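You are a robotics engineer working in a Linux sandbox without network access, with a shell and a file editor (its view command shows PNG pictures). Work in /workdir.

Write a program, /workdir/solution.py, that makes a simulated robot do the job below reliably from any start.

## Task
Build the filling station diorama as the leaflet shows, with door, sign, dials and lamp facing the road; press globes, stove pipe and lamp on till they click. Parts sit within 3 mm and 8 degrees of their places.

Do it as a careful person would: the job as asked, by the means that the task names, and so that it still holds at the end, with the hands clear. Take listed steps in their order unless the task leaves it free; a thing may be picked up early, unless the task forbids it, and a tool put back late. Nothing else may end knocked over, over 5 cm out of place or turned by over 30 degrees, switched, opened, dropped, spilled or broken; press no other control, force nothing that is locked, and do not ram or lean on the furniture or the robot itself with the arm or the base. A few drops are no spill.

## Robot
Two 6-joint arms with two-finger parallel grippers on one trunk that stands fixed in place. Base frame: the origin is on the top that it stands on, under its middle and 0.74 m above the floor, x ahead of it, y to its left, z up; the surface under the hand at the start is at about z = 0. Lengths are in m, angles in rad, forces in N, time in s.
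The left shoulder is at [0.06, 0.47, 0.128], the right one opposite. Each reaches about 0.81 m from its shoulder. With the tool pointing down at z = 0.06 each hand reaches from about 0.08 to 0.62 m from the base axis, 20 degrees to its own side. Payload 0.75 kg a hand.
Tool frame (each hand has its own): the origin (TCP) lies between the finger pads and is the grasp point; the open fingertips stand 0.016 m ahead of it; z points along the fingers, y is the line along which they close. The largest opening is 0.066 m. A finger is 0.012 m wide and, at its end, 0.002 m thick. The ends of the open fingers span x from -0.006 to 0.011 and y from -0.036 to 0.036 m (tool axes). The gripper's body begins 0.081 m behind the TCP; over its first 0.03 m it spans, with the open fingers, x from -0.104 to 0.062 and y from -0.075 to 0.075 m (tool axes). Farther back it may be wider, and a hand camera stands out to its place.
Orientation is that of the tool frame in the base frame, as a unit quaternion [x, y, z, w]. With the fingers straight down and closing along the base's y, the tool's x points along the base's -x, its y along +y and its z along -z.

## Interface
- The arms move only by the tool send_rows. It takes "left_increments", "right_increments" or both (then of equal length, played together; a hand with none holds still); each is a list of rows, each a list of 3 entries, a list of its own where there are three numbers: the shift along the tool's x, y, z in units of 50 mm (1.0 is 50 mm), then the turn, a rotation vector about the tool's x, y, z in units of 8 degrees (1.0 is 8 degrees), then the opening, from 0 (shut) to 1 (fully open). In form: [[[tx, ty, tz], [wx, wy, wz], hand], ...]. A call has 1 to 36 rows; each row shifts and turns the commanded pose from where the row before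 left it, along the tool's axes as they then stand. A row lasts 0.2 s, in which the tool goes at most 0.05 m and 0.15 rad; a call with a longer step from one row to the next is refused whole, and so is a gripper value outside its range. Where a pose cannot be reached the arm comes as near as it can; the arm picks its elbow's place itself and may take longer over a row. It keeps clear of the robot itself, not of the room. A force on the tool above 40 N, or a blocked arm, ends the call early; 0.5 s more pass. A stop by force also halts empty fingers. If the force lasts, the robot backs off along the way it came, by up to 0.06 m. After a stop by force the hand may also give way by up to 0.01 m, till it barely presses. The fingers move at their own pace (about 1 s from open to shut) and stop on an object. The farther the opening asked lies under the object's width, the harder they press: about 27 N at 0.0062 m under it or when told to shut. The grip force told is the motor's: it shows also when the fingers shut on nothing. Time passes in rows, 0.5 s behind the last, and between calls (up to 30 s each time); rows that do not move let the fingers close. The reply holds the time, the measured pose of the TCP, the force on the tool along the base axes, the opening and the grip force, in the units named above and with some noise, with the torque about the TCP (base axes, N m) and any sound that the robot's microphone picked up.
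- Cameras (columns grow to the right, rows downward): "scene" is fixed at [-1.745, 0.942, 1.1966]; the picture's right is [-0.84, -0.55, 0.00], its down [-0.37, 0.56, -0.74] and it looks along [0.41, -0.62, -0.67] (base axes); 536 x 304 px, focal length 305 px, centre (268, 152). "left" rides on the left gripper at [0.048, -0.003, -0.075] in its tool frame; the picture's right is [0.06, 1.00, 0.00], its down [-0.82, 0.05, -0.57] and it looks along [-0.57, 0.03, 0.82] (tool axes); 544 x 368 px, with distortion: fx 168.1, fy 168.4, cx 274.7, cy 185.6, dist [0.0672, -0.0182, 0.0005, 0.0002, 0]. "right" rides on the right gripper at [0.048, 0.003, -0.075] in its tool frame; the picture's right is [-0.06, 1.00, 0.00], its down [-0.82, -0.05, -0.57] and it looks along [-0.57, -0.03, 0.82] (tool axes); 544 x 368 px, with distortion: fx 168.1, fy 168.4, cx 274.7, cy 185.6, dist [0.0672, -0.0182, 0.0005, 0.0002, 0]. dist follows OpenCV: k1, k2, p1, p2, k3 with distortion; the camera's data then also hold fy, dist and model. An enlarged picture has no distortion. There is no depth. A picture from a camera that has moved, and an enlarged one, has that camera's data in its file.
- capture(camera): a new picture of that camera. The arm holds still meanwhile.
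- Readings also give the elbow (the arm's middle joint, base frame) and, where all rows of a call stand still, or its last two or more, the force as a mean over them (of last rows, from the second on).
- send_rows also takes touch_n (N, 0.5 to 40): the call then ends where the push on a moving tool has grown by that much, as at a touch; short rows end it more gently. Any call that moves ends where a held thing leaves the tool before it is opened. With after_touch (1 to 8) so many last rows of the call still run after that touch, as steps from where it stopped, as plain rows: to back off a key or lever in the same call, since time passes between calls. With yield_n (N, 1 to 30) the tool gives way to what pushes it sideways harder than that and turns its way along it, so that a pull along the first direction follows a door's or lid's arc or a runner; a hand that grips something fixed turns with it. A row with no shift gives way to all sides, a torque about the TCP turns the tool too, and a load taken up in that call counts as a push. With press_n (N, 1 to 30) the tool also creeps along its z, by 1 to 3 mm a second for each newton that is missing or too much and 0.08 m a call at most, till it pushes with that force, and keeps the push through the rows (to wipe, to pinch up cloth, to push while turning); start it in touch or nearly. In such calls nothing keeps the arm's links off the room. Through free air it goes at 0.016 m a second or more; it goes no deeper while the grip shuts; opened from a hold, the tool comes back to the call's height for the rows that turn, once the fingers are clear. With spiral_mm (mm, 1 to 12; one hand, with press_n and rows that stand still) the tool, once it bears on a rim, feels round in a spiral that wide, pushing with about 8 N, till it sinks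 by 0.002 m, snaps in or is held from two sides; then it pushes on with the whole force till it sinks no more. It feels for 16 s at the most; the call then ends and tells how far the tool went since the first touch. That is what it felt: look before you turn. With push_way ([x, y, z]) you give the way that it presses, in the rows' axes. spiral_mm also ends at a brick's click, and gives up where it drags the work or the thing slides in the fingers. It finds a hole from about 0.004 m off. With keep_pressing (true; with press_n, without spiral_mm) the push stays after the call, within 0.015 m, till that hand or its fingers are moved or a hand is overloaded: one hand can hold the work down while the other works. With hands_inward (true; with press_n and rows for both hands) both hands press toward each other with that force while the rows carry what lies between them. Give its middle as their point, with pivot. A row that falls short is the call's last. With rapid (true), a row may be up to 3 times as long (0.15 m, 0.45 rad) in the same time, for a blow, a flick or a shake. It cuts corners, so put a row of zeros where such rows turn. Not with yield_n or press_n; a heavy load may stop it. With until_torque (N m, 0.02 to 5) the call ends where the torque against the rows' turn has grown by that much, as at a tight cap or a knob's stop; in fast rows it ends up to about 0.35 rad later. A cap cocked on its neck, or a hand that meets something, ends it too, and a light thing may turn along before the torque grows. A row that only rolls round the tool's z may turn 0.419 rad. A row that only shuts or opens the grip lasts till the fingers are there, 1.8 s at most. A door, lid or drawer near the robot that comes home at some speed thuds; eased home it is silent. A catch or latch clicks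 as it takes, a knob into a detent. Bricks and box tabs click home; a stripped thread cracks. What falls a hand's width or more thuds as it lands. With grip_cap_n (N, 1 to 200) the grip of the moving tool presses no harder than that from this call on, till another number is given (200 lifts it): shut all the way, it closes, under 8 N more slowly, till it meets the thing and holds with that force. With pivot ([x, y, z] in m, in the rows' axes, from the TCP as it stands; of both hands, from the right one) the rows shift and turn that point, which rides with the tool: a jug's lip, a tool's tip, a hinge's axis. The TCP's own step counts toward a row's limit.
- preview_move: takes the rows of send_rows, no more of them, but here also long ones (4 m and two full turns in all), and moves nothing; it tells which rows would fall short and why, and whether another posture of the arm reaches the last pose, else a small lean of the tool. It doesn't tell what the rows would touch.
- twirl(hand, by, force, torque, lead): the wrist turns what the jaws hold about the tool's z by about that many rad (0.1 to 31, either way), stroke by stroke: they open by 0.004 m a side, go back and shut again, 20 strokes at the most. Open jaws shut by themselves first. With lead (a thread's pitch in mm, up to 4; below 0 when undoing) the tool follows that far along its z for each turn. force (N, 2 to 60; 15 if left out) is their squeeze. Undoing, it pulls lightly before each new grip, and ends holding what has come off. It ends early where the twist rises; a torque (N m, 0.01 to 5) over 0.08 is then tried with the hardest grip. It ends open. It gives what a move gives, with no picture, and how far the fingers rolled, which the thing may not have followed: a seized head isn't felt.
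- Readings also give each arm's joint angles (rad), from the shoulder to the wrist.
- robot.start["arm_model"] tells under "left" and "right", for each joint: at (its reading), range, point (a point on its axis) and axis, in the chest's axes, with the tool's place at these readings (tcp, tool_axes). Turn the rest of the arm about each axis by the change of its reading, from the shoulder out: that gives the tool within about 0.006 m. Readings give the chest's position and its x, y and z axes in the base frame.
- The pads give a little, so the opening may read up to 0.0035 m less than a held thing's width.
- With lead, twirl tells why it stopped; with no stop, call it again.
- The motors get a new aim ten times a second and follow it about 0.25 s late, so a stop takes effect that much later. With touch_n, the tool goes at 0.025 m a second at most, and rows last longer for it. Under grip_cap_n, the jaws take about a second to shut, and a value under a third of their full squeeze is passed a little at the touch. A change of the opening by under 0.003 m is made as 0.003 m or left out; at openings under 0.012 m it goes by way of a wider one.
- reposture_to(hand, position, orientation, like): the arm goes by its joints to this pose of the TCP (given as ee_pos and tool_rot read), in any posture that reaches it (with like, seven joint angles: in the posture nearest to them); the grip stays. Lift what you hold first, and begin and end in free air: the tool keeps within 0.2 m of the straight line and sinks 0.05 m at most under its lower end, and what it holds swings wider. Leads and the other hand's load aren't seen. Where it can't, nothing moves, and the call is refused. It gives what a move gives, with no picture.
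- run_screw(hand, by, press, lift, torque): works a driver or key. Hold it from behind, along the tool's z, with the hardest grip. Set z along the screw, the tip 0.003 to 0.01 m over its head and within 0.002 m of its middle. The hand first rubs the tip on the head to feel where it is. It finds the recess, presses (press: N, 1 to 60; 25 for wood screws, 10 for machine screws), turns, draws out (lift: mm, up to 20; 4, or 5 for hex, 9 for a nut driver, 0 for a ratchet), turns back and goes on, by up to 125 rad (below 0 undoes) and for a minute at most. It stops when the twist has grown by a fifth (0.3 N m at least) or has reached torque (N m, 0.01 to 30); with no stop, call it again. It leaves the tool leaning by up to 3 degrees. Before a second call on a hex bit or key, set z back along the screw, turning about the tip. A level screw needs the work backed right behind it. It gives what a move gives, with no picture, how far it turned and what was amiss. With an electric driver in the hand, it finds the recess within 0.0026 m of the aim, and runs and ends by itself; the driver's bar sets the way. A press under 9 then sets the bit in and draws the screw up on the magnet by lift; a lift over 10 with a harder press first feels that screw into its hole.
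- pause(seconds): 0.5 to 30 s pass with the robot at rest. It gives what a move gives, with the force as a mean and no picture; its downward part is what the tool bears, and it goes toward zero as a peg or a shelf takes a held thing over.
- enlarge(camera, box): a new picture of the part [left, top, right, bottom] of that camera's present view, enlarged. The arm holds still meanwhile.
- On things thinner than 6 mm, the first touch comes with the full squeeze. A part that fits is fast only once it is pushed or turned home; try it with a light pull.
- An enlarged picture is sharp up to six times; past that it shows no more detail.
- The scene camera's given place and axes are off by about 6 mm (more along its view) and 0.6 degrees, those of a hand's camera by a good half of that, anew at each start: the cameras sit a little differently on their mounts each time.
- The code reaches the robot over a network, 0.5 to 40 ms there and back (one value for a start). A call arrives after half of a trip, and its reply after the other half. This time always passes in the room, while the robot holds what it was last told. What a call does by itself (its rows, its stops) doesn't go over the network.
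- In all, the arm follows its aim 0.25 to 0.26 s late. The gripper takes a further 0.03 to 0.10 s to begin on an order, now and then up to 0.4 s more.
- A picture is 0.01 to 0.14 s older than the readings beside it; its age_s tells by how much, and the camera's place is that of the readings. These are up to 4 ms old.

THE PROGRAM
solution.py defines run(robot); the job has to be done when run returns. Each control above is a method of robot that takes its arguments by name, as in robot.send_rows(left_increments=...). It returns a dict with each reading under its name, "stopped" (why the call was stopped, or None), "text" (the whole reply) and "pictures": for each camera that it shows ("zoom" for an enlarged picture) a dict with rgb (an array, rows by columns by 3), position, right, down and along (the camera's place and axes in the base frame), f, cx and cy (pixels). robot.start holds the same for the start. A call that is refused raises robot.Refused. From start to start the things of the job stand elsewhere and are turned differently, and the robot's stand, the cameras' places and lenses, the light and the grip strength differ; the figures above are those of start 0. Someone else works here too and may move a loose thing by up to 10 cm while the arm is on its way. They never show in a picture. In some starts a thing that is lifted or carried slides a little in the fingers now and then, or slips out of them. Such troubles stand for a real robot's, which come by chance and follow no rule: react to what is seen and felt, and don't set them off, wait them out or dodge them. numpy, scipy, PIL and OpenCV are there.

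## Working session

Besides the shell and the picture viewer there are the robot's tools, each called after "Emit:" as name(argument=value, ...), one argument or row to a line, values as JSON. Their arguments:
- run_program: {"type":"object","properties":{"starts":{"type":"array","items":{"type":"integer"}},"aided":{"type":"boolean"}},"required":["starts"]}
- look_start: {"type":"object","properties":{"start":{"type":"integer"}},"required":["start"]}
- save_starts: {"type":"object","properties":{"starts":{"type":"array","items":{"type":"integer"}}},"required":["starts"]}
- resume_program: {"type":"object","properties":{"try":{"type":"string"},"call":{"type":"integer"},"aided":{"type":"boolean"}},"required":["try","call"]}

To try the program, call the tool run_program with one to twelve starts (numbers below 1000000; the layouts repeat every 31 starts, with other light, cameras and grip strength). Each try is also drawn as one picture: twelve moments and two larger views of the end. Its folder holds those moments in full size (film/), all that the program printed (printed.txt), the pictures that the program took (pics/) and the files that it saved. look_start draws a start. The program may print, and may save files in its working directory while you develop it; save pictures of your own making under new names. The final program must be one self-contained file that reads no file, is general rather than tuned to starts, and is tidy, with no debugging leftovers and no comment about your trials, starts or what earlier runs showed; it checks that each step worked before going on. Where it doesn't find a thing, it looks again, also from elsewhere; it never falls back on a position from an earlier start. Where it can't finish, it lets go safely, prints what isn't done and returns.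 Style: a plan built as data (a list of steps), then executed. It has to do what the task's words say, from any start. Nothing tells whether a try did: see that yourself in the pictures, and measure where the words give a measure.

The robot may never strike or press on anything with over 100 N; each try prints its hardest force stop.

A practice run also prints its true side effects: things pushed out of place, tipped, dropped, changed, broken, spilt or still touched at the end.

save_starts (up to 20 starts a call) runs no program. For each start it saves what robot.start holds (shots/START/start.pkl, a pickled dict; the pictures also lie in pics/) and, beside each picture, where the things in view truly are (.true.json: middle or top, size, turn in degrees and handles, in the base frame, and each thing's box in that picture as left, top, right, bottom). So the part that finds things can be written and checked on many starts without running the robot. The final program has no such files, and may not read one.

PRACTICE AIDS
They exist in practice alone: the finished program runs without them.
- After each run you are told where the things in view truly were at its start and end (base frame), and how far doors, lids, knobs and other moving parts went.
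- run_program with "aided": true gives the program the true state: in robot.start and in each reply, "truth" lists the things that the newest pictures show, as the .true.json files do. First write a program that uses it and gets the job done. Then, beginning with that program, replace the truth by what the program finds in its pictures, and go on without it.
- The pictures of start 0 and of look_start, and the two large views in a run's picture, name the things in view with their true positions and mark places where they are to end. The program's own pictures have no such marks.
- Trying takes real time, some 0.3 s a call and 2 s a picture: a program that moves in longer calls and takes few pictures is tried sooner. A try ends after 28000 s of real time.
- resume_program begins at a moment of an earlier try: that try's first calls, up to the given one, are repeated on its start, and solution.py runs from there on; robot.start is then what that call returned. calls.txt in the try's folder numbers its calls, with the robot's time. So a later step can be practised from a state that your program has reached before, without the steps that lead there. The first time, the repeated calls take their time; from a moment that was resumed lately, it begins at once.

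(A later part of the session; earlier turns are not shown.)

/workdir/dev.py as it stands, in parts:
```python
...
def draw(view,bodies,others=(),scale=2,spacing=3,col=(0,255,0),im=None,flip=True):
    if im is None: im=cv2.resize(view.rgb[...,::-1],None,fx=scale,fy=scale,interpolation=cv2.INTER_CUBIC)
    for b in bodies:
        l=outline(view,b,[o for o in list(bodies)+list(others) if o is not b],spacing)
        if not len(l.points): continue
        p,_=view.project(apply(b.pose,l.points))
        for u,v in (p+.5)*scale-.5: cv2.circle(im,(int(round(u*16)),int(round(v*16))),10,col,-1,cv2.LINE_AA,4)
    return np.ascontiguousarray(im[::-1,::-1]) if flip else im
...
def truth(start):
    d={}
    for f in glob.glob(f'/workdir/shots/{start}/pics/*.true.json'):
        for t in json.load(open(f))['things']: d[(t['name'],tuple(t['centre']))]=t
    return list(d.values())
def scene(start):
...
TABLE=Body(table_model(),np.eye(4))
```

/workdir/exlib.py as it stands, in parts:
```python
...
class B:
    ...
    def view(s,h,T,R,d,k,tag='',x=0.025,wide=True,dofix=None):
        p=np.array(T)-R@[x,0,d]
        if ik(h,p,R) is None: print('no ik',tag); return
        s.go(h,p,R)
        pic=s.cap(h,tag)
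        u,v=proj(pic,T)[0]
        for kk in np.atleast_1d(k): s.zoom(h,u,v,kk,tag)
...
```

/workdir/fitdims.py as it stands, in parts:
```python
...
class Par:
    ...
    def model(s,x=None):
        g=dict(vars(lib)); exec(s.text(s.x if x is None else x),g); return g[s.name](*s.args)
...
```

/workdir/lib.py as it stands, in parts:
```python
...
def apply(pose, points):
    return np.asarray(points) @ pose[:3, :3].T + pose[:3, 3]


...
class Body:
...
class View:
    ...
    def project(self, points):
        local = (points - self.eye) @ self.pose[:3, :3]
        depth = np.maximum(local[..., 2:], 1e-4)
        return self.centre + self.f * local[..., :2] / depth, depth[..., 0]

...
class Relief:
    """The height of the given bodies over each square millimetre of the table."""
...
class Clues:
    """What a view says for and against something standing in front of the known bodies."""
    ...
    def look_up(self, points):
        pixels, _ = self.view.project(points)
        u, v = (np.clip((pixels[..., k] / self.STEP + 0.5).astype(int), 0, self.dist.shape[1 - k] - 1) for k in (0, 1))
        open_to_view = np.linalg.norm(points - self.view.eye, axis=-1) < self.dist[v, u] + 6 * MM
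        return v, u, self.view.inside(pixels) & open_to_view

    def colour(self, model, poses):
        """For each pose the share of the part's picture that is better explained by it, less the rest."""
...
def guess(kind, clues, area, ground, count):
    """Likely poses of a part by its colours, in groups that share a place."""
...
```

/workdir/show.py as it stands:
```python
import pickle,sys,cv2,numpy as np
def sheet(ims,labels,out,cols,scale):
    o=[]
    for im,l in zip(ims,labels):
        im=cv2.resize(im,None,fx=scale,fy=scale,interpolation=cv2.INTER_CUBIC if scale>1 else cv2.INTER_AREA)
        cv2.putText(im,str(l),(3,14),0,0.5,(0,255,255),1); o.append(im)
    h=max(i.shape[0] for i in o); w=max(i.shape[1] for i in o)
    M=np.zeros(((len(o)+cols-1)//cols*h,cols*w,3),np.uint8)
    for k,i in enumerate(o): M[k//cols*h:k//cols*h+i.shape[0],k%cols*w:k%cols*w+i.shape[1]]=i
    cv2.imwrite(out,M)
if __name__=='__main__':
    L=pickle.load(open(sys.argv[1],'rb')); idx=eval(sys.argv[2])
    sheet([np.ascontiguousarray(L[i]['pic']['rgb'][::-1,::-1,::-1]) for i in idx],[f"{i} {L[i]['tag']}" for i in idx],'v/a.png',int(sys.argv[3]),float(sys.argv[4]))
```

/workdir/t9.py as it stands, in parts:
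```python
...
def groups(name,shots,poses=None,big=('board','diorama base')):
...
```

```bash
cd /workdir; cat src/30_vision.py src/35_detect.py src/40_kin.py
```

```text
# ---------------------------------------------------------------- pictures and edge fitting

def tone(rgb):
    return np.log(np.asarray(rgb, np.float32) + 14.0)


class View:
    """One picture as a pinhole camera sees it; `pose` is the camera's place in the room."""

    def __init__(self, picture):
        rgb = picture["rgb"]
        self.size = np.array(rgb.shape[1::-1])
        self.f = float(picture["f"])
        self.centre = np.array([picture["cx"], picture["cy"]]) - 0.5
        if "dist" in picture:
            given = np.array([[self.f, 0, self.centre[0]], [0, picture["fy"], self.centre[1]], [0, 0, 1]])
            self.f *= 1.065
            plain = np.array([[self.f, 0, self.centre[0]], [0, self.f, self.centre[1]], [0, 0, 1]])
            maps = cv2.initUndistortRectifyMap(given, np.array(picture["dist"], float), None, plain,
                                               tuple(int(n) for n in self.size), cv2.CV_32FC1)
            rgb = cv2.remap(rgb, *maps, cv2.INTER_CUBIC, borderMode=cv2.BORDER_REPLICATE)
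        self.rgb = rgb
        self.soft = cv2.GaussianBlur(rgb.astype(np.float32), (0, 0), 0.7)
        self.margin = 3
        axes = np.stack([picture[k] for k in ("right", "down", "along")], 1)
        self.pose = frame(Rotation.from_matrix(axes).as_matrix(), picture["position"])
        self.gain = np.ones(3, np.float32)
        self.hand = []

    @property
    def eye(self):
        return self.pose[:3, 3]

    def project(self, points):
        local = (points - self.eye) @ self.pose[:3, :3]
        depth = np.maximum(local[..., 2:], 1e-4)
        return self.centre + self.f * local[..., :2] / depth, depth[..., 0]

    def rays(self, pixels):
        return unit(np.c_[(pixels - self.centre) / self.f, np.ones(len(pixels))]) @ self.pose[:3, :3].T

    def inside(self, pixels, margin=0):
        edge = self.margin + margin
        return np.all((pixels > edge) & (pixels < self.size - 1 - edge), -1)

    def colours(self, pixels):
        grid = np.asarray(pixels, np.float32).reshape(len(pixels), -1, 2)
        got = [cv2.remap(self.soft, grid[k:k + 30000], None, cv2.INTER_LINEAR, borderMode=cv2.BORDER_REPLICATE)
               for k in range(0, len(grid), 30000)]
        return np.concatenate(got).reshape(*pixels.shape[:-1], 3) * self.gain

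    def grid(self, step):
        u, v = np.meshgrid(*(np.arange(self.margin, n - self.margin, step, dtype=float) for n in self.size))
        return np.c_[u.ravel(), v.ravel()]

    def balance(self, bodies):
        """Sets exposure and white balance by the large level surfaces in view."""
        pixels = self.grid(14)
        _, paint, normal, _ = cast(bodies + self.hand, self.eye, self.rays(pixels))
        use = np.isin(paint, GROUND_PAINTS) & (normal[:, 2] > 0.9)
        if use.sum() > 15:
            ratio = np.log(PAINT_RGB[paint[use]] / (self.colours(pixels[use]) + 1))
            level = ratio.mean(1, keepdims=True)
            self.gain *= np.exp(np.median(level) + np.median(ratio - level, 0)).astype(np.float32)


def likeness(tones, paint):
    """How well colours (as tones) suit the paints, from 0 to 1; paint -1 suits everything fairly."""
    diff = tones - PAINT_TONE[paint]
    level = diff.mean(-1)
    hue = diff - level[..., None]
    axis = PAINT_HUE[paint]
    along = np.sum(hue * axis, -1)
    across = np.sum(hue * hue, -1) - along ** 2
    dark, bright, fade, stray = np.moveaxis(PAINT_RANGE[paint], -1, 0)
    over = np.maximum(np.maximum(level - bright, -dark - level), 0)
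    value = np.exp(-0.5 * (across / stray ** 2 + (along / fade) ** 2 + (over / 0.22) ** 2))
    return np.where(paint < 0, 0.6, value)


@dataclass
class Outline:
    """Points on a body's visible edges, with the picture's normal and the paint on either side."""
    points: np.ndarray
    normals: np.ndarray
    paints: np.ndarray
    weights: np.ndarray
    edge: np.ndarray
    part: np.ndarray


def outline(view, body, others, spacing):
    model, rot = body.model, body.pose[:3, :3]
    to_camera = inv(view.pose) @ body.pose
    sight = apply(inv(body.pose), view.eye) - model.edges[:, 0]
    facing = np.einsum("eij,ej->ei", model.edges[:, 2:], sight) > model.fillet[:, None]
    rim = facing[:, 0] ^ facing[:, 1]
    edge = np.flatnonzero(rim | (facing[:, 0] & model.sharp))
    a, b = apply(to_camera, model.edges[edge, 0]), apply(to_camera, model.edges[edge, 1])
    low, high = -view.centre / view.f, (view.size - view.centre) / view.f
    walls = np.array([[1, 0, -low[0]], [-1, 0, high[0]], [0, 1, -low[1]], [0, -1, high[1]], [0, 0, 1]])
    at_a, at_b = (p @ walls.T - [0, 0, 0, 0, 0.02] for p in (a, b))
    cut = at_a / (at_a - at_b + 1e-15)
    t0, t1 = np.where(at_a < 0, cut, 0).max(1), np.where(at_b < 0, cut, 1).min(1)
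    keep = (t1 > t0) & ~np.any((at_a < 0) & (at_b < 0), 1)
    edge, t0, t1, a, b = edge[keep], t0[keep], t1[keep], a[keep], b[keep]
    a, b = a + t0[:, None] * (b - a), a + t1[:, None] * (b - a)
    along = view.f * (b[:, :2] / b[:, 2:] - a[:, :2] / a[:, 2:])
    length = np.linalg.norm(along, axis=1)
    count = np.floor(np.minimum(length / spacing, 3 * np.sqrt(length / spacing)) + (edge * 0.618) % 1).astype(int)
    k = np.repeat(np.arange(len(edge)), count)
    s = (np.arange(len(k)) - np.repeat(np.cumsum(count) - count, count) + 0.5) / count[k]
    s = s * a[k, 2] / (s * a[k, 2] + (1 - s) * b[k, 2])
    part, edge = t0[k] + s * (t1 - t0)[k], edge[k]
    first, last, side, other = np.moveaxis(model.edges[edge], 1, 0)
    outward = unit(np.cross(last - first, sight[edge]))
    outward *= np.sign(np.sum(outward * (side + other), 1, keepdims=True))
    outward = np.where(rim[edge, None], outward, unit(side + other))
    points = first + part[:, None] * (last - first) + model.fillet[edge, None] * outward
    normals = unit(along[k, ::-1] * [1, -1])
    world = apply(body.pose, points)
    pixels, depth = view.project(world)
    aside = (1.2 + 0.12 * model.fillet[edge] * view.f / depth)[:, None] * normals
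    probes = np.concatenate([pixels - aside, pixels + aside, pixels])
    dist, paint, normal, owner = (x.reshape(3, len(k), *x.shape[1:])
                                  for x in cast([body] + others + view.hand, view.eye, view.rays(probes)))
    reach = np.linalg.norm(world - view.eye, axis=1)
    hidden = (dist[2] < reach - 0.5 * MM - 2 * model.fillet[edge]) | np.any(owner[:2] > len(others), 0)
    alike = paint[0] == paint[1]
    seam = alike & (np.sum(normal[0] * normal[1], 1) > 0.85) & (np.abs(dist[0] - dist[1]) < 4 * MM)
    keep = ~hidden & ~seam & np.any(owner[:2] == 0, 0) & view.inside(pixels)
    weights = np.where(alike, 0.4, 1.0) * np.where(rim[edge] | model.flat[edge], 1.0, 0.6)
    weights *= PAINT_TRUST[paint[:2]].min(0)
    keep &= weights > 0
    return Outline(points[keep], normals[keep], paint[:2].T[keep], weights[keep], edge[keep], part[keep])


def probe(view, pixels, line, reach):
    """Looks along each normal for edges between the expected paints: their offsets and merits."""
    steps = np.arange(-reach - 5, reach + 6)
    tangents = line.normals[:, ::-1] * [1, -1]
    spots = pixels[:, None] + steps[:, None] * line.normals[:, None]
    colours = sum(view.colours(spots + d * tangents[:, None]) for d in (-1.3, 0.0, 1.3)) / 3
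    tones = tone(colours)
    root = np.power(colours + 6, 0.8)
    slope = np.linalg.norm(root[:, 2:] - root[:, :-2], axis=2)
    left, mid, right = slope[:, 3:-5], slope[:, 4:-4], slope[:, 5:-3]
    offsets = steps[5:-5] + np.clip(0.5 * (left - right) / np.minimum(left + right - 2 * mid, -1e-6), -0.5, 0.5)
    near = (tones[:, 2:-8] + tones[:, 3:-7]) / 2, (tones[:, 7:-3] + tones[:, 8:-2]) / 2
    far = tones[:, :-10], tones[:, 10:]
    suits = [np.maximum(likeness(near[k], line.paints[:, k:k + 1]), 0.6 * likeness(far[k], line.paints[:, k:k + 1]))
             for k in (0, 1)]
    contrast = np.sum((near[1] - near[0]) ** 2, 2)
    merit = (mid >= left) & (mid > right) & view.inside(spots[:, 5:-5])
    merit = merit * mid ** 2 / (mid ** 2 + 2.2 ** 2) * contrast / (contrast + 0.07 ** 2)
    merit *= (0.12 + 0.88 * suits[0]) * (0.12 + 0.88 * suits[1])
    best = np.argsort(-merit, axis=1)[:, :4]
    return np.take_along_axis(offsets, best, 1), np.take_along_axis(merit, best, 1)


@dataclass
class Fit:
    move: np.ndarray
    cov: np.ndarray
    support: float
    count: int


def fit(views, bodies, others, about, cov, origin=np.eye(4), spacing=7.0, loosest=25.0):
    """Finds the rigid motion of `bodies` that lays their edges on those in the views.

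    The motion is expected near `origin`, with covariance `cov` about the point `about`.
    `others` only hide things and give the background. `support` tells how much of the outline
    was found in the end."""
    prior, move, doubt = np.linalg.inv(cov), np.eye(4), cov
    posterior, support, count = cov, 0.0, 0
    for stage in range(5):
        moved = [Body(b.model, move @ b.pose) for b in bodies]
        pivot = apply(move, about)
        rows = []
        for view, body in product(views, moved):
            line = outline(view, body, [b for b in moved if b is not body] + others, spacing)
            if not len(line.points):
                continue
            world = apply(body.pose, line.points)
            pixels, depth = view.project(world)
            pull = np.c_[line.normals * view.f, -np.sum(line.normals * (pixels - view.centre), 1)]
            pull = (pull / depth[:, None]) @ view.pose[:3, :3].T
            jac = np.c_[pull, np.cross(world - pivot, pull)]
            floor = np.hypot(0.6, 0.12 * MM * view.f / depth)
            loose = np.minimum(np.sqrt(np.sum((jac @ doubt) * jac, 1)), loosest)
            reach = int(np.percentile(loose, 85) * 2.5 + 4)
            rows.append((jac, *probe(view, pixels, line, reach), line.weights, floor, loose))
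        if not rows:
            return Fit(move, cov, 0.0, 0)
        jac, offsets, merit, weights, floor, loose = (np.concatenate(x) for x in zip(*rows))
        away = gap(move, origin, apply(origin, about))
        step = np.zeros(6)
        if stage == 0:
            step, loose = vote(jac, offsets, merit, weights, floor, away, cov)
        for share in (1.0, 0.7, 0.5, 0.3, 0.15, 0.0) if stage < 3 else (0.3, 0.0, 0.0):
            sigma = np.hypot(floor, share * loose)[:, None]
            miss = offsets - (jac @ step)[:, None]
            belief = merit * np.exp(-0.5 * (miss / (1.4 * sigma)) ** 2)
            belief /= belief.sum(1, keepdims=True) + 0.12
            trust = belief.sum(1) * weights / (4 * sigma[:, 0] ** 2)
            aim = np.sum(belief * offsets, 1) / (belief.sum(1) + 1e-9)
            posterior = np.linalg.inv(prior + (jac.T * trust) @ jac)
            step = posterior @ (jac.T @ (trust * aim) - prior @ away)
        found = np.max(merit * np.exp(-0.5 * (miss / (2 * sigma)) ** 2), 1)
        support, count = float(found @ weights / weights.sum()), len(weights)
        move = nudge(step, pivot) @ move
        doubt = 9 * posterior + 0.1 * np.outer(step, step)
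        if stage and np.percentile(np.abs(jac @ step) / floor, 90) < 0.4:
            break
    return Fit(move, posterior, support, count)


def vote(jac, offsets, merit, weights, floor, away, cov):
    """Random search for the step that most edge points agree on, and how loosely it is known."""
    rng = np.random.default_rng(0)
    some = rng.permutation(len(jac))[:260]
    root, prior = np.linalg.cholesky(cov), np.linalg.inv(cov)
    loose = np.sqrt(np.sum((jac @ cov) * jac, 1))
    steps, scale = np.array([np.zeros(6), -away]), 1.0
    for scale in (1.2, 0.5, 0.22, 0.1):
        tries = np.concatenate([steps, np.repeat(steps, 480 // len(steps), 0)
                                + scale * rng.normal(size=(480 // len(steps) * len(steps), 6)) @ root.T])
        sigma = np.hypot(floor, 0.3 * scale * loose)[some, None]
        miss = (offsets[some] - (tries @ jac[some].T)[..., None]).astype(np.float32)
        agree = np.max(merit[some] / (1 + (miss / sigma) ** 2), 2) @ weights[some] / weights[some].sum()
        agree -= 0.004 * np.sum(((tries + away) @ prior) * (tries + away), 1)
        steps = tries[np.argsort(-agree)[:12]]
    return steps[0], 0.12 * loose



# ---------------------------------------------------------------- the lie of the land

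class Relief:
    """The height of the given bodies over each square millimetre of the table."""
    CORNER, SHAPE = np.array([-0.15, -0.8]), (1600, 900)
    MARGINS = np.array([0, 1, 2, 3, 5, 7, 10, 14])

    def __init__(self, bodies):
        self.height = np.zeros(self.SHAPE, np.float32)
        tops = [(apply(b.pose, s.points), s.fillet) for b in bodies for s in b.model.firm]
        for points, fillet in sorted(tops, key=lambda top: top[0][:, 2].max() + top[1]):
            corners = (points[:, None, :2] + fillet * np.array([[1, 0], [0, 1], [-1, 0], [0, -1]])).reshape(-1, 2)
            hull = cv2.convexHull(np.int32((corners - self.CORNER) / MM * 16))
            cv2.fillConvexPoly(self.height, hull, float(points[:, 2].max() + fillet), shift=4)

    def cells(self, points):
        x, y = (np.clip(((points[..., k] - self.CORNER[k]) / MM + 0.5).astype(int), 0, self.SHAPE[1 - k] - 1)
                for k in (0, 1))
        return y, x

    def under(self, points):
        return self.height[self.cells(points)]

    @cached_property
    def swollen(self):
        """The relief grown sideways by each of the margins, and upward by half as much."""
        grown, layers = self.height, []
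        for margin in range(self.MARGINS[-1] + 1):
            if margin in self.MARGINS:
                layers.append(grown + np.float32(margin * MM / 2))
            grown = cv2.dilate(grown, cv2.getStructuringElement((cv2.MORPH_CROSS, cv2.MORPH_RECT)[margin % 2], (3, 3)))
        return np.stack(layers, -1)

    def room(self, points):
        """The margin that each point keeps from the relief; below zero if it lies inside."""
        clear = np.sum(points[..., 2:] > self.swollen[self.cells(points)], -1)
        return np.r_[-1, self.MARGINS][clear] * MM


@lru_cache(None)
def skin(model, count=200):
    """Points spread evenly over a model's surface, with their normals and paints, and its area."""
    rng = np.random.default_rng(0)
    body, hits, shadow = Body(model, np.eye(4)), [], []
    for way in unit(np.array([w for w in product((-1.0, 0.0, 1.0), repeat=3) if any(w)])):
        across = np.linalg.svd(way[None])[2][1:]
        eye = model.middle + 2.0 * way
        rays = unit(rng.uniform(-1, 1, (1500, 2)) @ across * model.radius - 2.0 * way)
        dist, paint, normal, owner = cast([body], eye, rays)
        hits.append(np.c_[eye + dist[:, None] * rays, normal, paint][owner == 0])
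        shadow.append(np.mean(owner == 0) * 4 * model.radius ** 2)
    hits = rng.permutation(np.concatenate(hits))[:12 * count]
    chosen, far = [0], np.full(len(hits), np.inf)
    while len(chosen) < count:
        far = np.minimum(far, np.sum((hits[:, :3] - hits[chosen[-1], :3]) ** 2, 1))
        chosen.append(int(far.argmax()))
    hits = hits[chosen]
    return hits[:, :3], hits[:, 3:6], hits[:, 6].astype(int), 4 * np.mean(shadow)


def settle(model, pose, ground, sway=16.0):
    """The pose near the given one in which a part comes to rest on the ground."""
    points = np.concatenate([model.points, skin(model)[0]])
    pad = np.r_[model.pad, np.zeros(len(points) - len(model.pad))]
    centre = skin(model)[0].mean(0)
    for span in (sway, sway / 3, sway / 9):
        tilts = np.array([(a, b, 0) for a, b in product(np.linspace(-span, span, 7) * DEG, repeat=2)])
        rots = Rotation.from_rotvec(tilts).as_matrix() @ pose[:3, :3]
        middle = apply(pose, centre)
        world = (points - centre) @ rots.transpose(0, 2, 1) + middle
        lift = (ground.under(world) + pad - world[..., 2]).max(1)
        best = np.argmin(lift + 2 * MM * np.sum(tilts ** 2, 1))
        pose = frame(rots[best], middle + lift[best] * Z - rots[best] @ centre)
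    return pose


# ---------------------------------------------------------------- finding loose parts

class Clues:
    """What a view says for and against something standing in front of the known bodies."""
    STEP = 2

    def __init__(self, view, known):
        self.view = view
        u, v = np.meshgrid(*(np.arange(0, n, self.STEP, dtype=float) for n in view.size))
        pixels = np.stack([u, v], -1)
        coarse = pixels[::2, ::2]
        dist, paint, _, _ = cast(known + view.hand, view.eye, view.rays(coarse.reshape(-1, 2)))
        self.dist, paint = (np.kron(x.reshape(coarse.shape[:2]), np.ones((2, 2), int))[:len(u), :u.shape[1]]
                            for x in (dist, paint))
        self.dist = cv2.erode(self.dist, np.ones((3, 3)))
        self.tones = tone(view.colours(pixels))
        fits = [likeness(self.tones, np.roll(paint, by, axis)) for by, axis in product((-1, 1), (0, 1))]
        self.usual = np.maximum(np.max(fits, 0), 0.35)
        self.maps = {}

    def look_up(self, points):
        pixels, _ = self.view.project(points)
        u, v = (np.clip((pixels[..., k] / self.STEP + 0.5).astype(int), 0, self.dist.shape[1 - k] - 1) for k in (0, 1))
        open_to_view = np.linalg.norm(points - self.view.eye, axis=-1) < self.dist[v, u] + 6 * MM
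        return v, u, self.view.inside(pixels) & open_to_view

    def colour(self, model, poses):
        """For each pose the share of the part's picture that is better explained by it, less the rest."""
        points, normals, paints, _ = skin(model)
        kinds, which = np.unique(paints, return_inverse=True)
        if model not in self.maps:
            self.maps[model] = np.stack([likeness(self.tones, k) - self.usual for k in kinds], -1)
        turned = poses[:, :3, :3].transpose(0, 2, 1)
        world = points @ turned + poses[:, None, :3, 3]
        facing = np.maximum(np.sum((normals @ turned) * unit(self.view.eye - world), -1), 0)
        v, u, seen = self.look_up(world)
        return 4 * np.mean(facing * seen * self.maps[model][v, u, which], 1)

    def ring(self, centres, radius):
        """How clearly the outline of a ball shows at each of the centres."""
        if "slope" not in self.maps:
            light = cv2.GaussianBlur(tone(self.view.soft).mean(2), (0, 0), 0.8)
            self.maps["slope"] = np.stack(np.gradient(light)[::-1], -1)
        sight = unit(centres - self.view.eye)
        first = unit(np.cross(sight, self.view.pose[:3, 0]))
        angle = np.arange(16)[:, None] * np.pi / 8
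        points = centres[:, None] + radius * (np.cos(angle) * first[:, None] + np.sin(angle) * np.cross(sight, first)[:, None])
        pixels, _ = self.view.project(points)
        outward = unit(pixels - pixels.mean(1, keepdims=True))
        u, v = (np.clip((pixels[..., k] + 0.5).astype(int), 0, self.view.size[k] - 1) for k in (0, 1))
        slope = self.maps["slope"][v, u]
        radial = np.sum(slope * outward, -1) ** 2
        total = np.sum(slope ** 2, -1)
        value = (1.6 * radial - 0.8 * total) / (total + 0.012 ** 2) - 0.1
        return np.mean(value * self.look_up(points)[2], 1)


def resting(kind, rests, places, ground):
    """Poses of a part lying in the numbered ways with its middle over places (x, y, turn)."""
    rots = Rotation.from_euler("z", places[:, 2:]).as_matrix() @ kind.rests[rests]
    drop = np.array([((kind.model.points - kind.model.middle) @ r[2] - kind.model.pad).min() for r in kind.rests])
    poses = np.tile(np.eye(4), (len(places), 1, 1))
    poses[:, :3, :3] = rots
    poses[:, :3, 3] = np.c_[places[:, :2], ground.under(places) - drop[rests]] - rots @ kind.model.middle
    return poses


def peaks(values, places, apart, count):
    """The numbers of the best few places that lie apart from one another."""
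    values, chosen = values.copy(), []
    while len(chosen) < count and values.max() > -np.inf:
        chosen.append(int(values.argmax()))
        values[np.linalg.norm(places - places[chosen[-1]], axis=1) < apart] = -np.inf
    return chosen


def lattice(area, step):
    x, y = np.meshgrid(*(np.arange(low, high, step) for low, high in zip(*area)))
    return np.c_[x.ravel(), y.ravel()]


def guess_balls(kind, clues, area, ground, count):
    """Likely poses of a globe: where a ball's outline shows, with its neck any way round."""
    def merit(places):
        centres = np.c_[places, ground.under(places) + BALL_RADIUS]
        poses = np.tile(shift(z=-BALL_HEIGHT), (len(places), 1, 1))
        poses[:, :3, 3] += centres
        ring = sum(c.ring(centres, BALL_RADIUS) for c in clues)
        good = np.argsort(-ring)[:400]
        ring[good] += 0.5 * sum(c.colour(kind.model, poses[good]) for c in clues)
        return ring, centres

    places = lattice(area, 1.5 * MM)
    values, centres = (np.concatenate(x) for x in zip(*map(merit, np.array_split(places, len(places) // 20000 + 1))))
    rots = [kind.rests[0], kind.rests[2]] + [spin(Z * a) @ kind.rests[1] for a in np.arange(10) * np.pi / 5]
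    return [[frame(rot, centres[k] - rot @ (BALL_HEIGHT * Z)) for rot in rots]
            for k in peaks(values, places, 15 * MM, count)]


def guess(kind, clues, area, ground, count):
    """Likely poses of a part by its colours, in groups that share a place."""
    if kind.ball:
        return guess_balls(kind, clues, area, ground, count)
    rng = np.random.default_rng(0)
    model, size = kind.model, 3 * MM
    cells = lattice(area, size)
    heat = np.zeros(len(cells))
    for c in clues:
        c.colour(model, np.eye(4)[None])
        best = cv2.blur(c.maps[model].max(-1), (3, 3))
        for height in (0.3, 0.8):
            v, u, seen = c.look_up(np.c_[cells, ground.under(cells) + height * (model.high - model.low).min()])
            heat += best[v, u] * seen
    groups = []
    for k in peaks(heat, cells, model.radius, count):
        rests = rng.integers(len(kind.rests), size=900)
        places = np.c_[cells[k] + rng.normal(size=(900, 2)) * model.radius * 0.35, rng.uniform(-np.pi, np.pi, 900)]
        for jitter in (1.0, 0.5, 0.25, 0.12, 0.0):
            poses = resting(kind, rests, places, ground)
            values = sum(c.colour(model, poses) for c in clues)
            marks = np.c_[poses[:, :3, 2], poses[:, :3, 0] * (kind.turns == 1),
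                          poses[:, :3, 0] * poses[:, [1, 2, 0], 0] * (kind.turns == 2) * 2,
                          poses[:, :3, 0] ** 2 * (kind.turns == 2)]
            keep = peaks(values, marks, 0.6, 12 if jitter else 6)
            if jitter:
                rests, places = np.repeat(rests[keep], 25), np.repeat(places[keep], 25, 0)
                noise = rng.normal(size=places.shape) * jitter * [0.2 * model.radius, 0.2 * model.radius, 0.35]
                noise[::25] = 0
                places = places + noise
        groups.append([poses[j] for j in keep if values[j] > values[keep[0]] - 0.25 * abs(values[keep[0]])])
    return groups


@dataclass
class Find:
    pose: np.ndarray
    cov: np.ndarray
    edges: float
    colour: float

    @property
    def merit(self):
        return self.edges + 0.5 * self.colour


def examine(kind, pose, clues, known, ground, doubt=(3 * MM, 8.0)):
    """Fits a part that rests on the ground to the views, beginning at the given pose."""
    views, model = [c.view for c in clues], kind.model
    shifts, turns = doubt
    for _ in range(2):
        body = Body(model, settle(model, pose, ground))
        found = fit(views, [body], known, body.middle, spread([shifts, shifts, 0.8 * MM], [3, 3, turns]), spacing=5.0)
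        pose, shifts, turns = found.move @ body.pose, 1.5 * MM, 3.0
        if found.support < 0.2:
            break
    colours = [c.colour(model, pose[None])[0] for c in clues]
    shown = sum(c.look_up(apply(pose, skin(model)[0]))[2].mean() for c in clues)
    return Find(pose, found.cov, found.support * min(1.0, found.count / 25), sum(colours) / max(shown, 0.7))


def search(kind, clues, known, ground, area, count):
    """The best fit at each of the few most likely places in an area, best first."""
    finds = []
    for poses in guess(kind, clues, area, ground, count):
        middle = apply(poses[0], kind.model.middle)
        near = [c for c in clues if c.look_up(middle[None] + 4 * MM * Z)[2][0]]
        near.sort(key=lambda c: norm(middle - c.view.eye) / c.view.f)
        if near:
            finds.append(max((examine(kind, pose, near[:2], known, ground) for pose in poses), key=lambda f: f.merit))
    return sorted(finds, key=lambda f: -f.merit)


# ---------------------------------------------------------------- arm kinematics
# Six angles: waist, shoulder, elbow, forearm roll, wrist pitch, wrist roll.

SHOULDER = {"left": np.array([0.06, 0.47, 0.128]), "right": np.array([0.06, -0.47, 0.128])}
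JOINT_SIGN = {"left": np.array([-1, 1, 1, -1, 1, -1]), "right": np.ones(6)}
JOINT_AXES = np.array([Z, Y, Y, Z, Y, Z])
LINKS = np.array([[0, 0, 0], [0.05955, 0, 0.3], [0, 0, 0.3], [0, 0, 0], [0, 0, 0], [0, 0, 0.2]])
LOWEST = np.array([-2.6, -0.6, 0.45, -2.9, 0.3, -2.95])
HIGHEST = np.array([2.6, 1.17, 2.62, 2.9, 2.12, 2.95])


def forward(hand, q):
    """The tool's pose, and the step it makes for a small turn of each joint."""
    rot, pos, points, axes = np.eye(3), SHOULDER[hand], [], []
    for angle, axis, link in zip(q, JOINT_AXES, LINKS):
        points.append(pos)
        axes.append(rot @ axis)
        rot = rot @ spin(axis * angle)
        pos = pos + rot @ link
    return frame(rot, pos), np.r_[np.cross(axes, pos - np.array(points)).T, np.transpose(axes)]


def joints(hand, poses):
    """Joint angles for one pose or a stack of them; out of reach, the elbow angle is too small."""
    rot = poses[..., :3, :3]
    x, y, z = np.moveaxis(poses[..., :3, 3] - LINKS[5, 2] * rot[..., 2] - SHOULDER[hand], -1, 0)
    waist, out = np.arctan2(y, x), np.hypot(x, y)
    upper, lower, crook = norm(LINKS[1]), LINKS[2, 2], np.arctan2(LINKS[1, 0], LINKS[1, 2])
    bend = np.arccos(np.clip((out ** 2 + z ** 2 - upper ** 2 - lower ** 2) / (2 * upper * lower), -1, 1))
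    shoulder = np.arctan2(out, z) - np.arctan2(lower * np.sin(bend), upper + lower * np.cos(bend)) - crook
    cw, sw, cp, sp = np.cos(waist), np.sin(waist), np.cos(shoulder + bend + crook), np.sin(shoulder + bend + crook)
    forearm = np.stack([np.stack([cw * cp, sw * cp, -sp], -1), np.stack([-sw, cw, 0 * sp], -1),
                        np.stack([cw * sp, sw * sp, cp], -1)], -2)
    m = forearm @ rot
    return np.stack([waist, shoulder, bend + crook, np.arctan2(m[..., 1, 2], m[..., 0, 2]),
                     np.arccos(np.clip(m[..., 2, 2], -1, 1)), np.arctan2(m[..., 2, 1], -m[..., 2, 0])], -1)


def slack(q):
    """How far the joints are from the ends of their comfortable range; below zero outside it."""
    return np.minimum(q - LOWEST, HIGHEST - q).min(-1)
```

```bash
cd /workdir; cat dev.py build.py t10.py t9.py
```

```text
import sys,types,pickle,time,json,glob,os
import numpy as np,cv2
np.set_printoptions(precision=4,suppress=True,linewidth=200)
import build
open('/workdir/lib.py','w').write(build.source())
import lib
from lib import *
from show import sheet
def load(run): return pickle.load(open(f'/workdir/runs/{run}/log.pkl','rb'))
def draw(view,bodies,others=(),scale=2,spacing=3,col=(0,255,0),im=None,flip=True):
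    if im is None: im=cv2.resize(view.rgb[...,::-1],None,fx=scale,fy=scale,interpolation=cv2.INTER_CUBIC)
    for b in bodies:
        l=outline(view,b,[o for o in list(bodies)+list(others) if o is not b],spacing)
        if not len(l.points): continue
        p,_=view.project(apply(b.pose,l.points))
        for u,v in (p+.5)*scale-.5: cv2.circle(im,(int(round(u*16)),int(round(v*16))),10,col,-1,cv2.LINE_AA,4)
    return np.ascontiguousarray(im[::-1,::-1]) if flip else im
def ortho(view,pose,xr,yr,res=4,grid=10):
    "picture of the plane z=0 of pose; x right, y up; mm"
    xs=np.arange(xr[0],xr[1],1/res); ys=np.arange(yr[1],yr[0],-1/res)
    P=np.stack([*np.meshgrid(xs,ys),np.zeros((len(ys),len(xs)))],-1)*MM
    p,d=view.project(apply(pose,P))
    im=cv2.remap(view.rgb[...,::-1].copy(),p.astype(np.float32),None,cv2.INTER_CUBIC)
    im=np.clip(im*view.gain[::-1],0,255).astype(np.uint8)
    o=im.copy()
    for x in range(int(np.ceil(xr[0]/grid))*grid,xr[1],grid):
        u=int(round((x-xr[0])*res)); cv2.line(o,(u,0),(u,o.shape[0]),(0,255,255),1); cv2.putText(im,str(x),(u+1,o.shape[0]-3),0,0.35,(255,255,255),1)
    for y in range(int(np.ceil(yr[0]/grid))*grid,yr[1],grid):
        v=int(round((yr[1]-y)*res)); cv2.line(o,(0,v),(o.shape[1],v),(0,255,255),1); cv2.putText(im,str(y),(1,v-2),0,0.35,(255,255,255),1)
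    return cv2.addWeighted(im,.8,o,.2,0)
def localise(views,bodies,others,cov,**kw):
    f=fit(views,bodies,others,views[0].eye.copy(),cov,**kw)
    for v in views: v.pose=inv(f.move)@v.pose
    return f
MIR=np.diag([1.,-1,1,1])
def tp(o,h): return frame(Rotation.from_quat(o[h+'_tool_rot']).as_matrix(),o[h+'_ee_pos'])
_F=finger_model()
def calib(pics,o,h):
    vs=[View(p) for p in pics]; T=tp(o,h); g=o[h+'_finger_gap']
    for v in vs: v.pose=inv(T)@v.pose
    T0=vs[0].pose.copy()
    f=localise(vs,[Body(_F,shift(y=g/2)),Body(_F,MIR@shift(y=g/2))],[],spread(3.5*MM,.35))
    return vs[0].pose,gap(vs[0].pose,T0,T0[:3,3]),f
NAMES={'shop counter':counter_model,'brick back wall':back_model,'brick side wall':side_model,'shop front':front_model,'flat roof':roof_model,'garage sign':sign_model,'pump island':island_model,'red petrol pump':lambda:pump_model('red'),'yellow petrol pump':lambda:pump_model('yellow'),'oil drum':drum_model,'picket fence':fence_model,'stove pipe':pipe_model,'pump globe':globe_model,'diorama base':base_model}
def hand_bodies(tool,g): return [Body(_F,tool@shift(y=g/2)),Body(_F,tool@MIR@shift(y=g/2))]
def truth(start):
    d={}
    for f in glob.glob(f'/workdir/shots/{start}/pics/*.true.json'):
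        for t in json.load(open(f))['things']: d[(t['name'],tuple(t['centre']))]=t
    return list(d.values())
def scene(start):
    out=[]
    for t in truth(start):
        if t['name'] in NAMES and t.get('tilt',0)==0:
            b=Body(NAMES[t['name']](),shift(*t['centre'][:2],t['foot_top_z'][0])@turn(Z,t['yaw']*DEG)); b.name=t['name']; out.append(b)
            if b.name in('brick back wall','brick side wall','shop front','garage sign','picket fence'):
                m=Body(rack_model(t['size'][0]*600),b.pose.copy()); m.name='rack'; out.append(m)
            if b.name=='diorama base':
                m=Body(board_model(),b.pose@shift(y=-.01)); m.name='board'; out.append(m)
    return out
TABLE=Body(table_model(),np.eye(4))
import glob,sys
def source(files=None):
    return "".join(open(f).read() for f in sorted(files or glob.glob('/workdir/src/*.py'))).replace('§','')
if __name__=='__main__':
    s=source()
    for f in sys.argv[1:]: s+="\n\n"+open(f).read()
    open('/workdir/solution.py','w').write(s); print(len(s.splitlines()),'lines')
from t9 import *
import t9
TN={'red pump':'red petrol pump','yellow pump':'yellow petrol pump','drum':'oil drum','pipe':'stove pipe','lamp':'street lamp','globe':'pump globe','counter':'shop counter'}
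def find(k,run,zs,xy):
    st=int(run.split('start')[1]); G=groups(None,[(run,z) for z in zs],{st:np.eye(4)}); S=[b for b in scene(st) if b.name!=TN[k]]
    ground=Relief([b for b in S if b.name in('board',)]); t=time.time()
    cl=[Clues(g['views'][1],S+[TABLE]) for g in G]
    f=search(KINDS[k],cl,S+[TABLE],ground,(np.array(xy)-.04,np.array(xy)+.04),1)[0]
    print(k,run,apply(f.pose,KINDS[k].model.middle),xy,f.pose[:3,2],round(f.edges,2),round(f.colour,2),round(time.time()-t,1))
    return {(run,z):f.pose for z in zs}
fr=spread(3*MM,3)
ims=do('garage sign','sign_model',[(A,9),(A,11),(A,13),(B,39),(B,35)],sched=((4,1.5),(4,.8),(3,.6)))[:1]
ims+=do('pump island','island_model',[(A,50),(A,52),(A,58),(B,27),(B,29),(B,33)],sched=((6,2),(5,1.2),(4,.8),(3,.6)))[1:2]
ims+=do('yellow petrol pump','pump_model',[(A,50),(A,52),(A,58),(B,27),(B,29),(C,21),(E,5)],args=('yellow',),free=spread(1*MM,.5))[2:4]
ims+=do('oil drum','drum_model',[(A,60),(B,33)],free=spread(1*MM,.5))[:1]
P=find('lamp',B,[17,19,21,23],(.518,-.368)); P.update(find('lamp',C,[17,19],(.391,-.403)))
ims+=do(None,'lamp_model',list(P),poses=P,free=fr)[0:5:2]
P=find('pipe',B,[25],(.218,-.409)); P.update(find('pipe',C,[11,13,15],(.254,-.338)))
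ims+=do(None,'pipe_model',list(P),poses=P,free=fr)[0:2]
P=find('globe',A,[27,29,19],(.343,.16))
ims+=do(None,'globe_model',list(P),poses=P,free=fr)[0:2]
find('red pump',C,[1,3],(.181,-.257)); find('drum',C,[7,9],(.276,-.438)); find('counter',E,[1,3],(.176,.4));  find('globe',C,[1,3],(.2,-.22))
sheet(ims,range(len(ims)),'v/a.png',3,1)
from fitdims import *
import sys
D=pickle.load(open('v/loc.pkl','rb')); LL={}
A,B,C,E='007_start17','009_start17','009_start1','009_start2'
def lying(t,M,roll):
    "pose from truth with a roll about the own axis"
    best=[]
    R=turn(Z,t['yaw']*DEG); return R
def groups(name,shots,poses=None,big=('board','diorama base')):
    G=[]
    for run,z in shots:
        L=LL.setdefault(run,None) or load(run); LL[run]=L; st=int(run.split('start')[1]); S=scene(st); w=z
        while 'dist' not in L[w]['pic']: w-=1
        vs=[View(L[w]['pic']),View(L[z]['pic'])]; d=D[run,z]
        for v in vs: v.pose=d['pose'].copy(); v.hand=hand_bodies(d['true'],d['gap']); v.balance(S+[TABLE])
        if poses: me=None; pose=poses[run,z] if (run,z) in poses else poses[st]
        else:
            c=[b for b in S if b.name==name]; me=min(c,key=lambda b:norm(vs[1].project(b.middle)[0]-vs[1].size/2)); pose=me.pose
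        G.append(dict(views=vs,pose=pose.copy(),fixed=[b for b in S if b.name in big],others=[b for b in S if b is not me and b.name not in big]+[TABLE],key=tuple(pose[:3,3].round(3))))
    return G
def do(name,fn,shots,args=(),poses=None,free=spread(.3*MM,.3),pre=None,write=True,**kw):
    G=groups(name,shots,poses); par=Par(fn,args=args); M=par.model()
    for g in G:
        if pre is not None:
            b=Body(M,g['pose']); f=fit(g['views'][1:],[b],g['others']+g['fixed'],b.middle,pre); g['pose']=f.move@g['pose']; g['key']=id(g)
    adjust(par,G,free=free,sig=2,**{'sched':((14,5),(10,4),(8,3),(6,2),(5,1.2),(4,.8),(3,.6),(3,.6)),**kw})
    if write: par.write()
    M=par.model(); out=[]
    for g in G:
        v=g['views'][1]; b=Body(M,g['pose']); im=draw(v,[b],g['others']+g['fixed'],1.15,5)
        out.append(im)
    return out
if __name__=='__main__':
    ims=do('brick back wall','back_model',[(A,11),(A,13),(B,39)])[:1]
    ims+=do('brick side wall','side_model',[(A,13),(A,15),(B,37),(B,39)])[:2]
    ims+=do('shop front','front_model',[(A,17),(A,19),(A,40),(A,42),(B,35),(B,41),(A,37)])[0:5:2]
    ims+=do('garage sign','sign_model',[(A,9),(A,11),(A,13),(B,39),(B,35)])[:1]
    ims+=do('picket fence','fence_model',[(A,21),(A,23),(A,17),(B,35)])[:2]
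    ims+=do('shop counter','counter_model',[(A,23),(A,25),(B,35)])[:1]
    ims+=do('flat roof','roof_model',[(A,44),(A,46),(A,48),(A,52)])[:3]
    ims+=do('pump island','island_model',[(A,50),(A,52),(A,58),(B,27),(B,29),(B,33)])[1:4:2]
    sheet(ims,range(len(ims)),'v/a.png',3,1)
```

```bash
cd /workdir; cat > t11.py <<'E'
from t9 import *
run=B; zs=[17,19,21,23]; k='lamp'; xy=(.518,-.368)
st=17; G=groups(None,[(run,z) for z in zs],{st:np.eye(4)}); S=scene(st)
ground=Relief([b for b in S if b.name in('board',)])
cl=[Clues(g['views'][1],S+[TABLE]) for g in G]
for c in cl:
    print(c.view.eye,c.view.project(np.array([[*xy,.01]])),c.look_up(np.array([[*xy,.01]])),c.dist.min(),c.dist.max(),c.view.gain)
gs=guess(KINDS[k],cl,(np.array(xy)-.04,np.array(xy)+.04),ground,1)
for p in gs[0]: print(apply(p,KINDS[k].model.middle),p[:3,2],[c.colour(KINDS[k].model,p[None]) for c in cl])
print([t for t in truth(17) if 'lamp' in t['name']])
ims=[draw(c.view,[Body(KINDS[k].model,gs[0][0])],[],1) for c in cl]
sheet(ims,range(4),'v/a.png',2,1)
E
python t11.py; cat fitdims.py
```

```text
[ 0.5085 -0.3661  0.1585] (array([[264.572 , 159.4566]]), array([0.1314])) (array([80]), array([132]), array([ True])) 0.07013702926075709 0.20165161751954466 [1.2576 1.2653 1.2915]
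[ 0.3871 -0.3599  0.1073] (array([[230.8989, 173.8486]]), array([0.146])) (array([87]), array([115]), array([ True])) 0.06926756333492919 9.0 [1.3864 1.399  1.441 ]
[ 0.4671 -0.4872  0.1079] (array([[286.3114, 181.6508]]), array([0.1459])) (array([91]), array([143]), array([ True])) 0.07790348148336597 9.0 [1.0554 1.0597 1.0711]
[ 0.4174 -0.2822  0.1106] (array([[254.6638, 188.6473]]), array([0.15])) (array([94]), array([127]), array([ True])) 0.074695670678385 9.0 [1.4096 1.4202 1.4523]
[ 0.4273 -0.32    0.0617] [0. 0. 1.] [array([0.]), array([0.]), array([0.]), array([0.0004])]
[]
"parametric bundle adjustment of model numbers marked with §"
from dev import *
import re
NUM=re.compile(r'(-?\d+\.?\d*)§')
class Par:
    def __init__(s,name,file='/workdir/src/20_models.py',args=()):
        s.file=file; s.name=name; s.args=args
        src=open(file).read(); m=re.search(r'^def '+name+r'\(.*?(?=^\S|\Z)',src,re.S|re.M); s.src=m.group(0)
        s.x=np.array([float(v) for v in NUM.findall(s.src)]); s.x0=s.x.copy()
    def text(s,x,mark='',fmt=repr):
        it=iter(x); return NUM.sub(lambda m:fmt(float(next(it)))+mark,s.src)
    def model(s,x=None):
        g=dict(vars(lib)); exec(s.text(s.x if x is None else x),g); return g[s.name](*s.args)
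    def write(s):
        src=open(s.file).read(); new=s.text(s.x,'§',lambda v:f'{v:.2f}'); open(s.file,'w').write(src.replace(s.src,new)); s.src=new
def pts(model,line):
    e=model.edges[line.edge]; return e[:,0]+line.part[:,None]*(e[:,1]-e[:,0])
def adjust(par,groups,sig=1.5,sched=((8,3),(6,2),(5,1.2),(4,.8),(3,.6),(3,.6)),posecov=spread(3*MM,1),free=False,spacing=4):
    """groups: dicts(views, pose (of the model), fixed=[bodies fitted with it], others=[]); the camera of each group moves.
    free: the model's pose also moves, jointly in all groups with the same 'key'"""
    fcov=free; free=isinstance(free,np.ndarray)
    for g in groups: g['pose0']=g['pose'].copy()
    n=len(par.x); keys=sorted({g.get('key',0) for g in groups}) if free else []
    for reach,s_px in sched:
        M=par.model(); D=[]
        for k in range(n):
            x=par.x.copy(); x[k]+=0.01; D.append(par.model(x))
        N=n+6*len(groups)+6*len(keys); H=np.zeros((N,N)); b=np.zeros(N); res=[]
        sg=np.where(np.abs(par.x0)<1,0.15,1)*sig
        H[:n,:n]+=np.diag(1/sg**2); b[:n]+=(par.x0-par.x)/sg**2
        for i,k in enumerate(keys):
            o=n+6*len(groups)+6*i; W=np.linalg.inv(fcov)*30; H[o:o+6,o:o+6]+=W; g=[g for g in groups if g.get('key',0)==k][0]; b[o:o+6]+=W@gap(g['pose0'],g['pose'],apply(g['pose'],M.middle))
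        for gi,g in enumerate(groups):
            body=Body(M,g['pose']); allb=[body]+g.get('fixed',[]); o=n+6*gi; H[o:o+6,o:o+6]+=np.linalg.inv(g.get('cov',posecov)); piv=g['views'][0].eye.copy()
            for v in g['views']:
                own=[Body(M,p) for p in v.poses] if hasattr(v,'poses') else [body]; allb=own+g.get('fixed',[])
                for bd in allb:
                    l=outline(v,bd,[x for x in allb if x is not bd]+g.get('others',[]),spacing)
                    if not len(l.points): continue
                    w=apply(bd.pose,l.points); p,d=v.project(w)
                    pull=np.c_[l.normals*v.f,-np.sum(l.normals*(p-v.centre),1)]; pull=(pull/d[:,None])@v.pose[:3,:3].T
                    J=np.zeros((len(w),N)); J[:,o:o+6]=np.c_[pull,np.cross(w-piv,pull)]
                    if bd in own:
                        p0=pts(M,l); pl=pull@bd.pose[:3,:3]
                        for k in range(n): J[:,k]=np.sum(pl*(pts(D[k],l)-p0),1)/0.01
                        if free:
                            oo=n+6*len(groups)+6*keys.index(g.get('key',0)); J[:,oo:oo+6]=np.c_[pull,np.cross(w-bd.middle,pull)]
                    sc=max(1,v.f/400)
                    off,mer=probe(v,p,l,int(reach*sc)); s=s_px*sc
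                    bel=mer*np.exp(-.5*(off/(1.5*s))**2); bel/=bel.sum(1,keepdims=True)+.12
                    aim=(bel*off).sum(1)/(bel.sum(1)+1e-9); wt=bel.sum(1)*l.weights/s**2
                    H+=(J.T*wt)@J; b+=J.T@(wt*aim); res.append(np.c_[aim,bel.sum(1)])
        C=np.linalg.inv(H); dx=C@b; par.x+=dx[:n]
        for gi,g in enumerate(groups):
            mv=inv(nudge(dx[n+6*gi:n+6*gi+6],g['views'][0].eye.copy()))
            for v in g['views']: v.pose=mv@v.pose
            if free:
                oo=n+6*len(groups)+6*keys.index(g.get('key',0)); g['pose']=nudge(dx[oo:oo+6],apply(g['pose'],M.middle))@g['pose']
        r=np.concatenate(res); print('rms',np.sqrt((r[:,0]**2*r[:,1]).sum()/r[:,1].sum()).round(3),'found',r[:,1].mean().round(2),len(r))
    sd=iter(np.sqrt(np.diag(C))[:n]); print(par.text(par.x,'',lambda v:f'{v:.2f}'+(lambda e:'' if e<.2 else f'±{e:.1f}')(next(sd))).rstrip())
```

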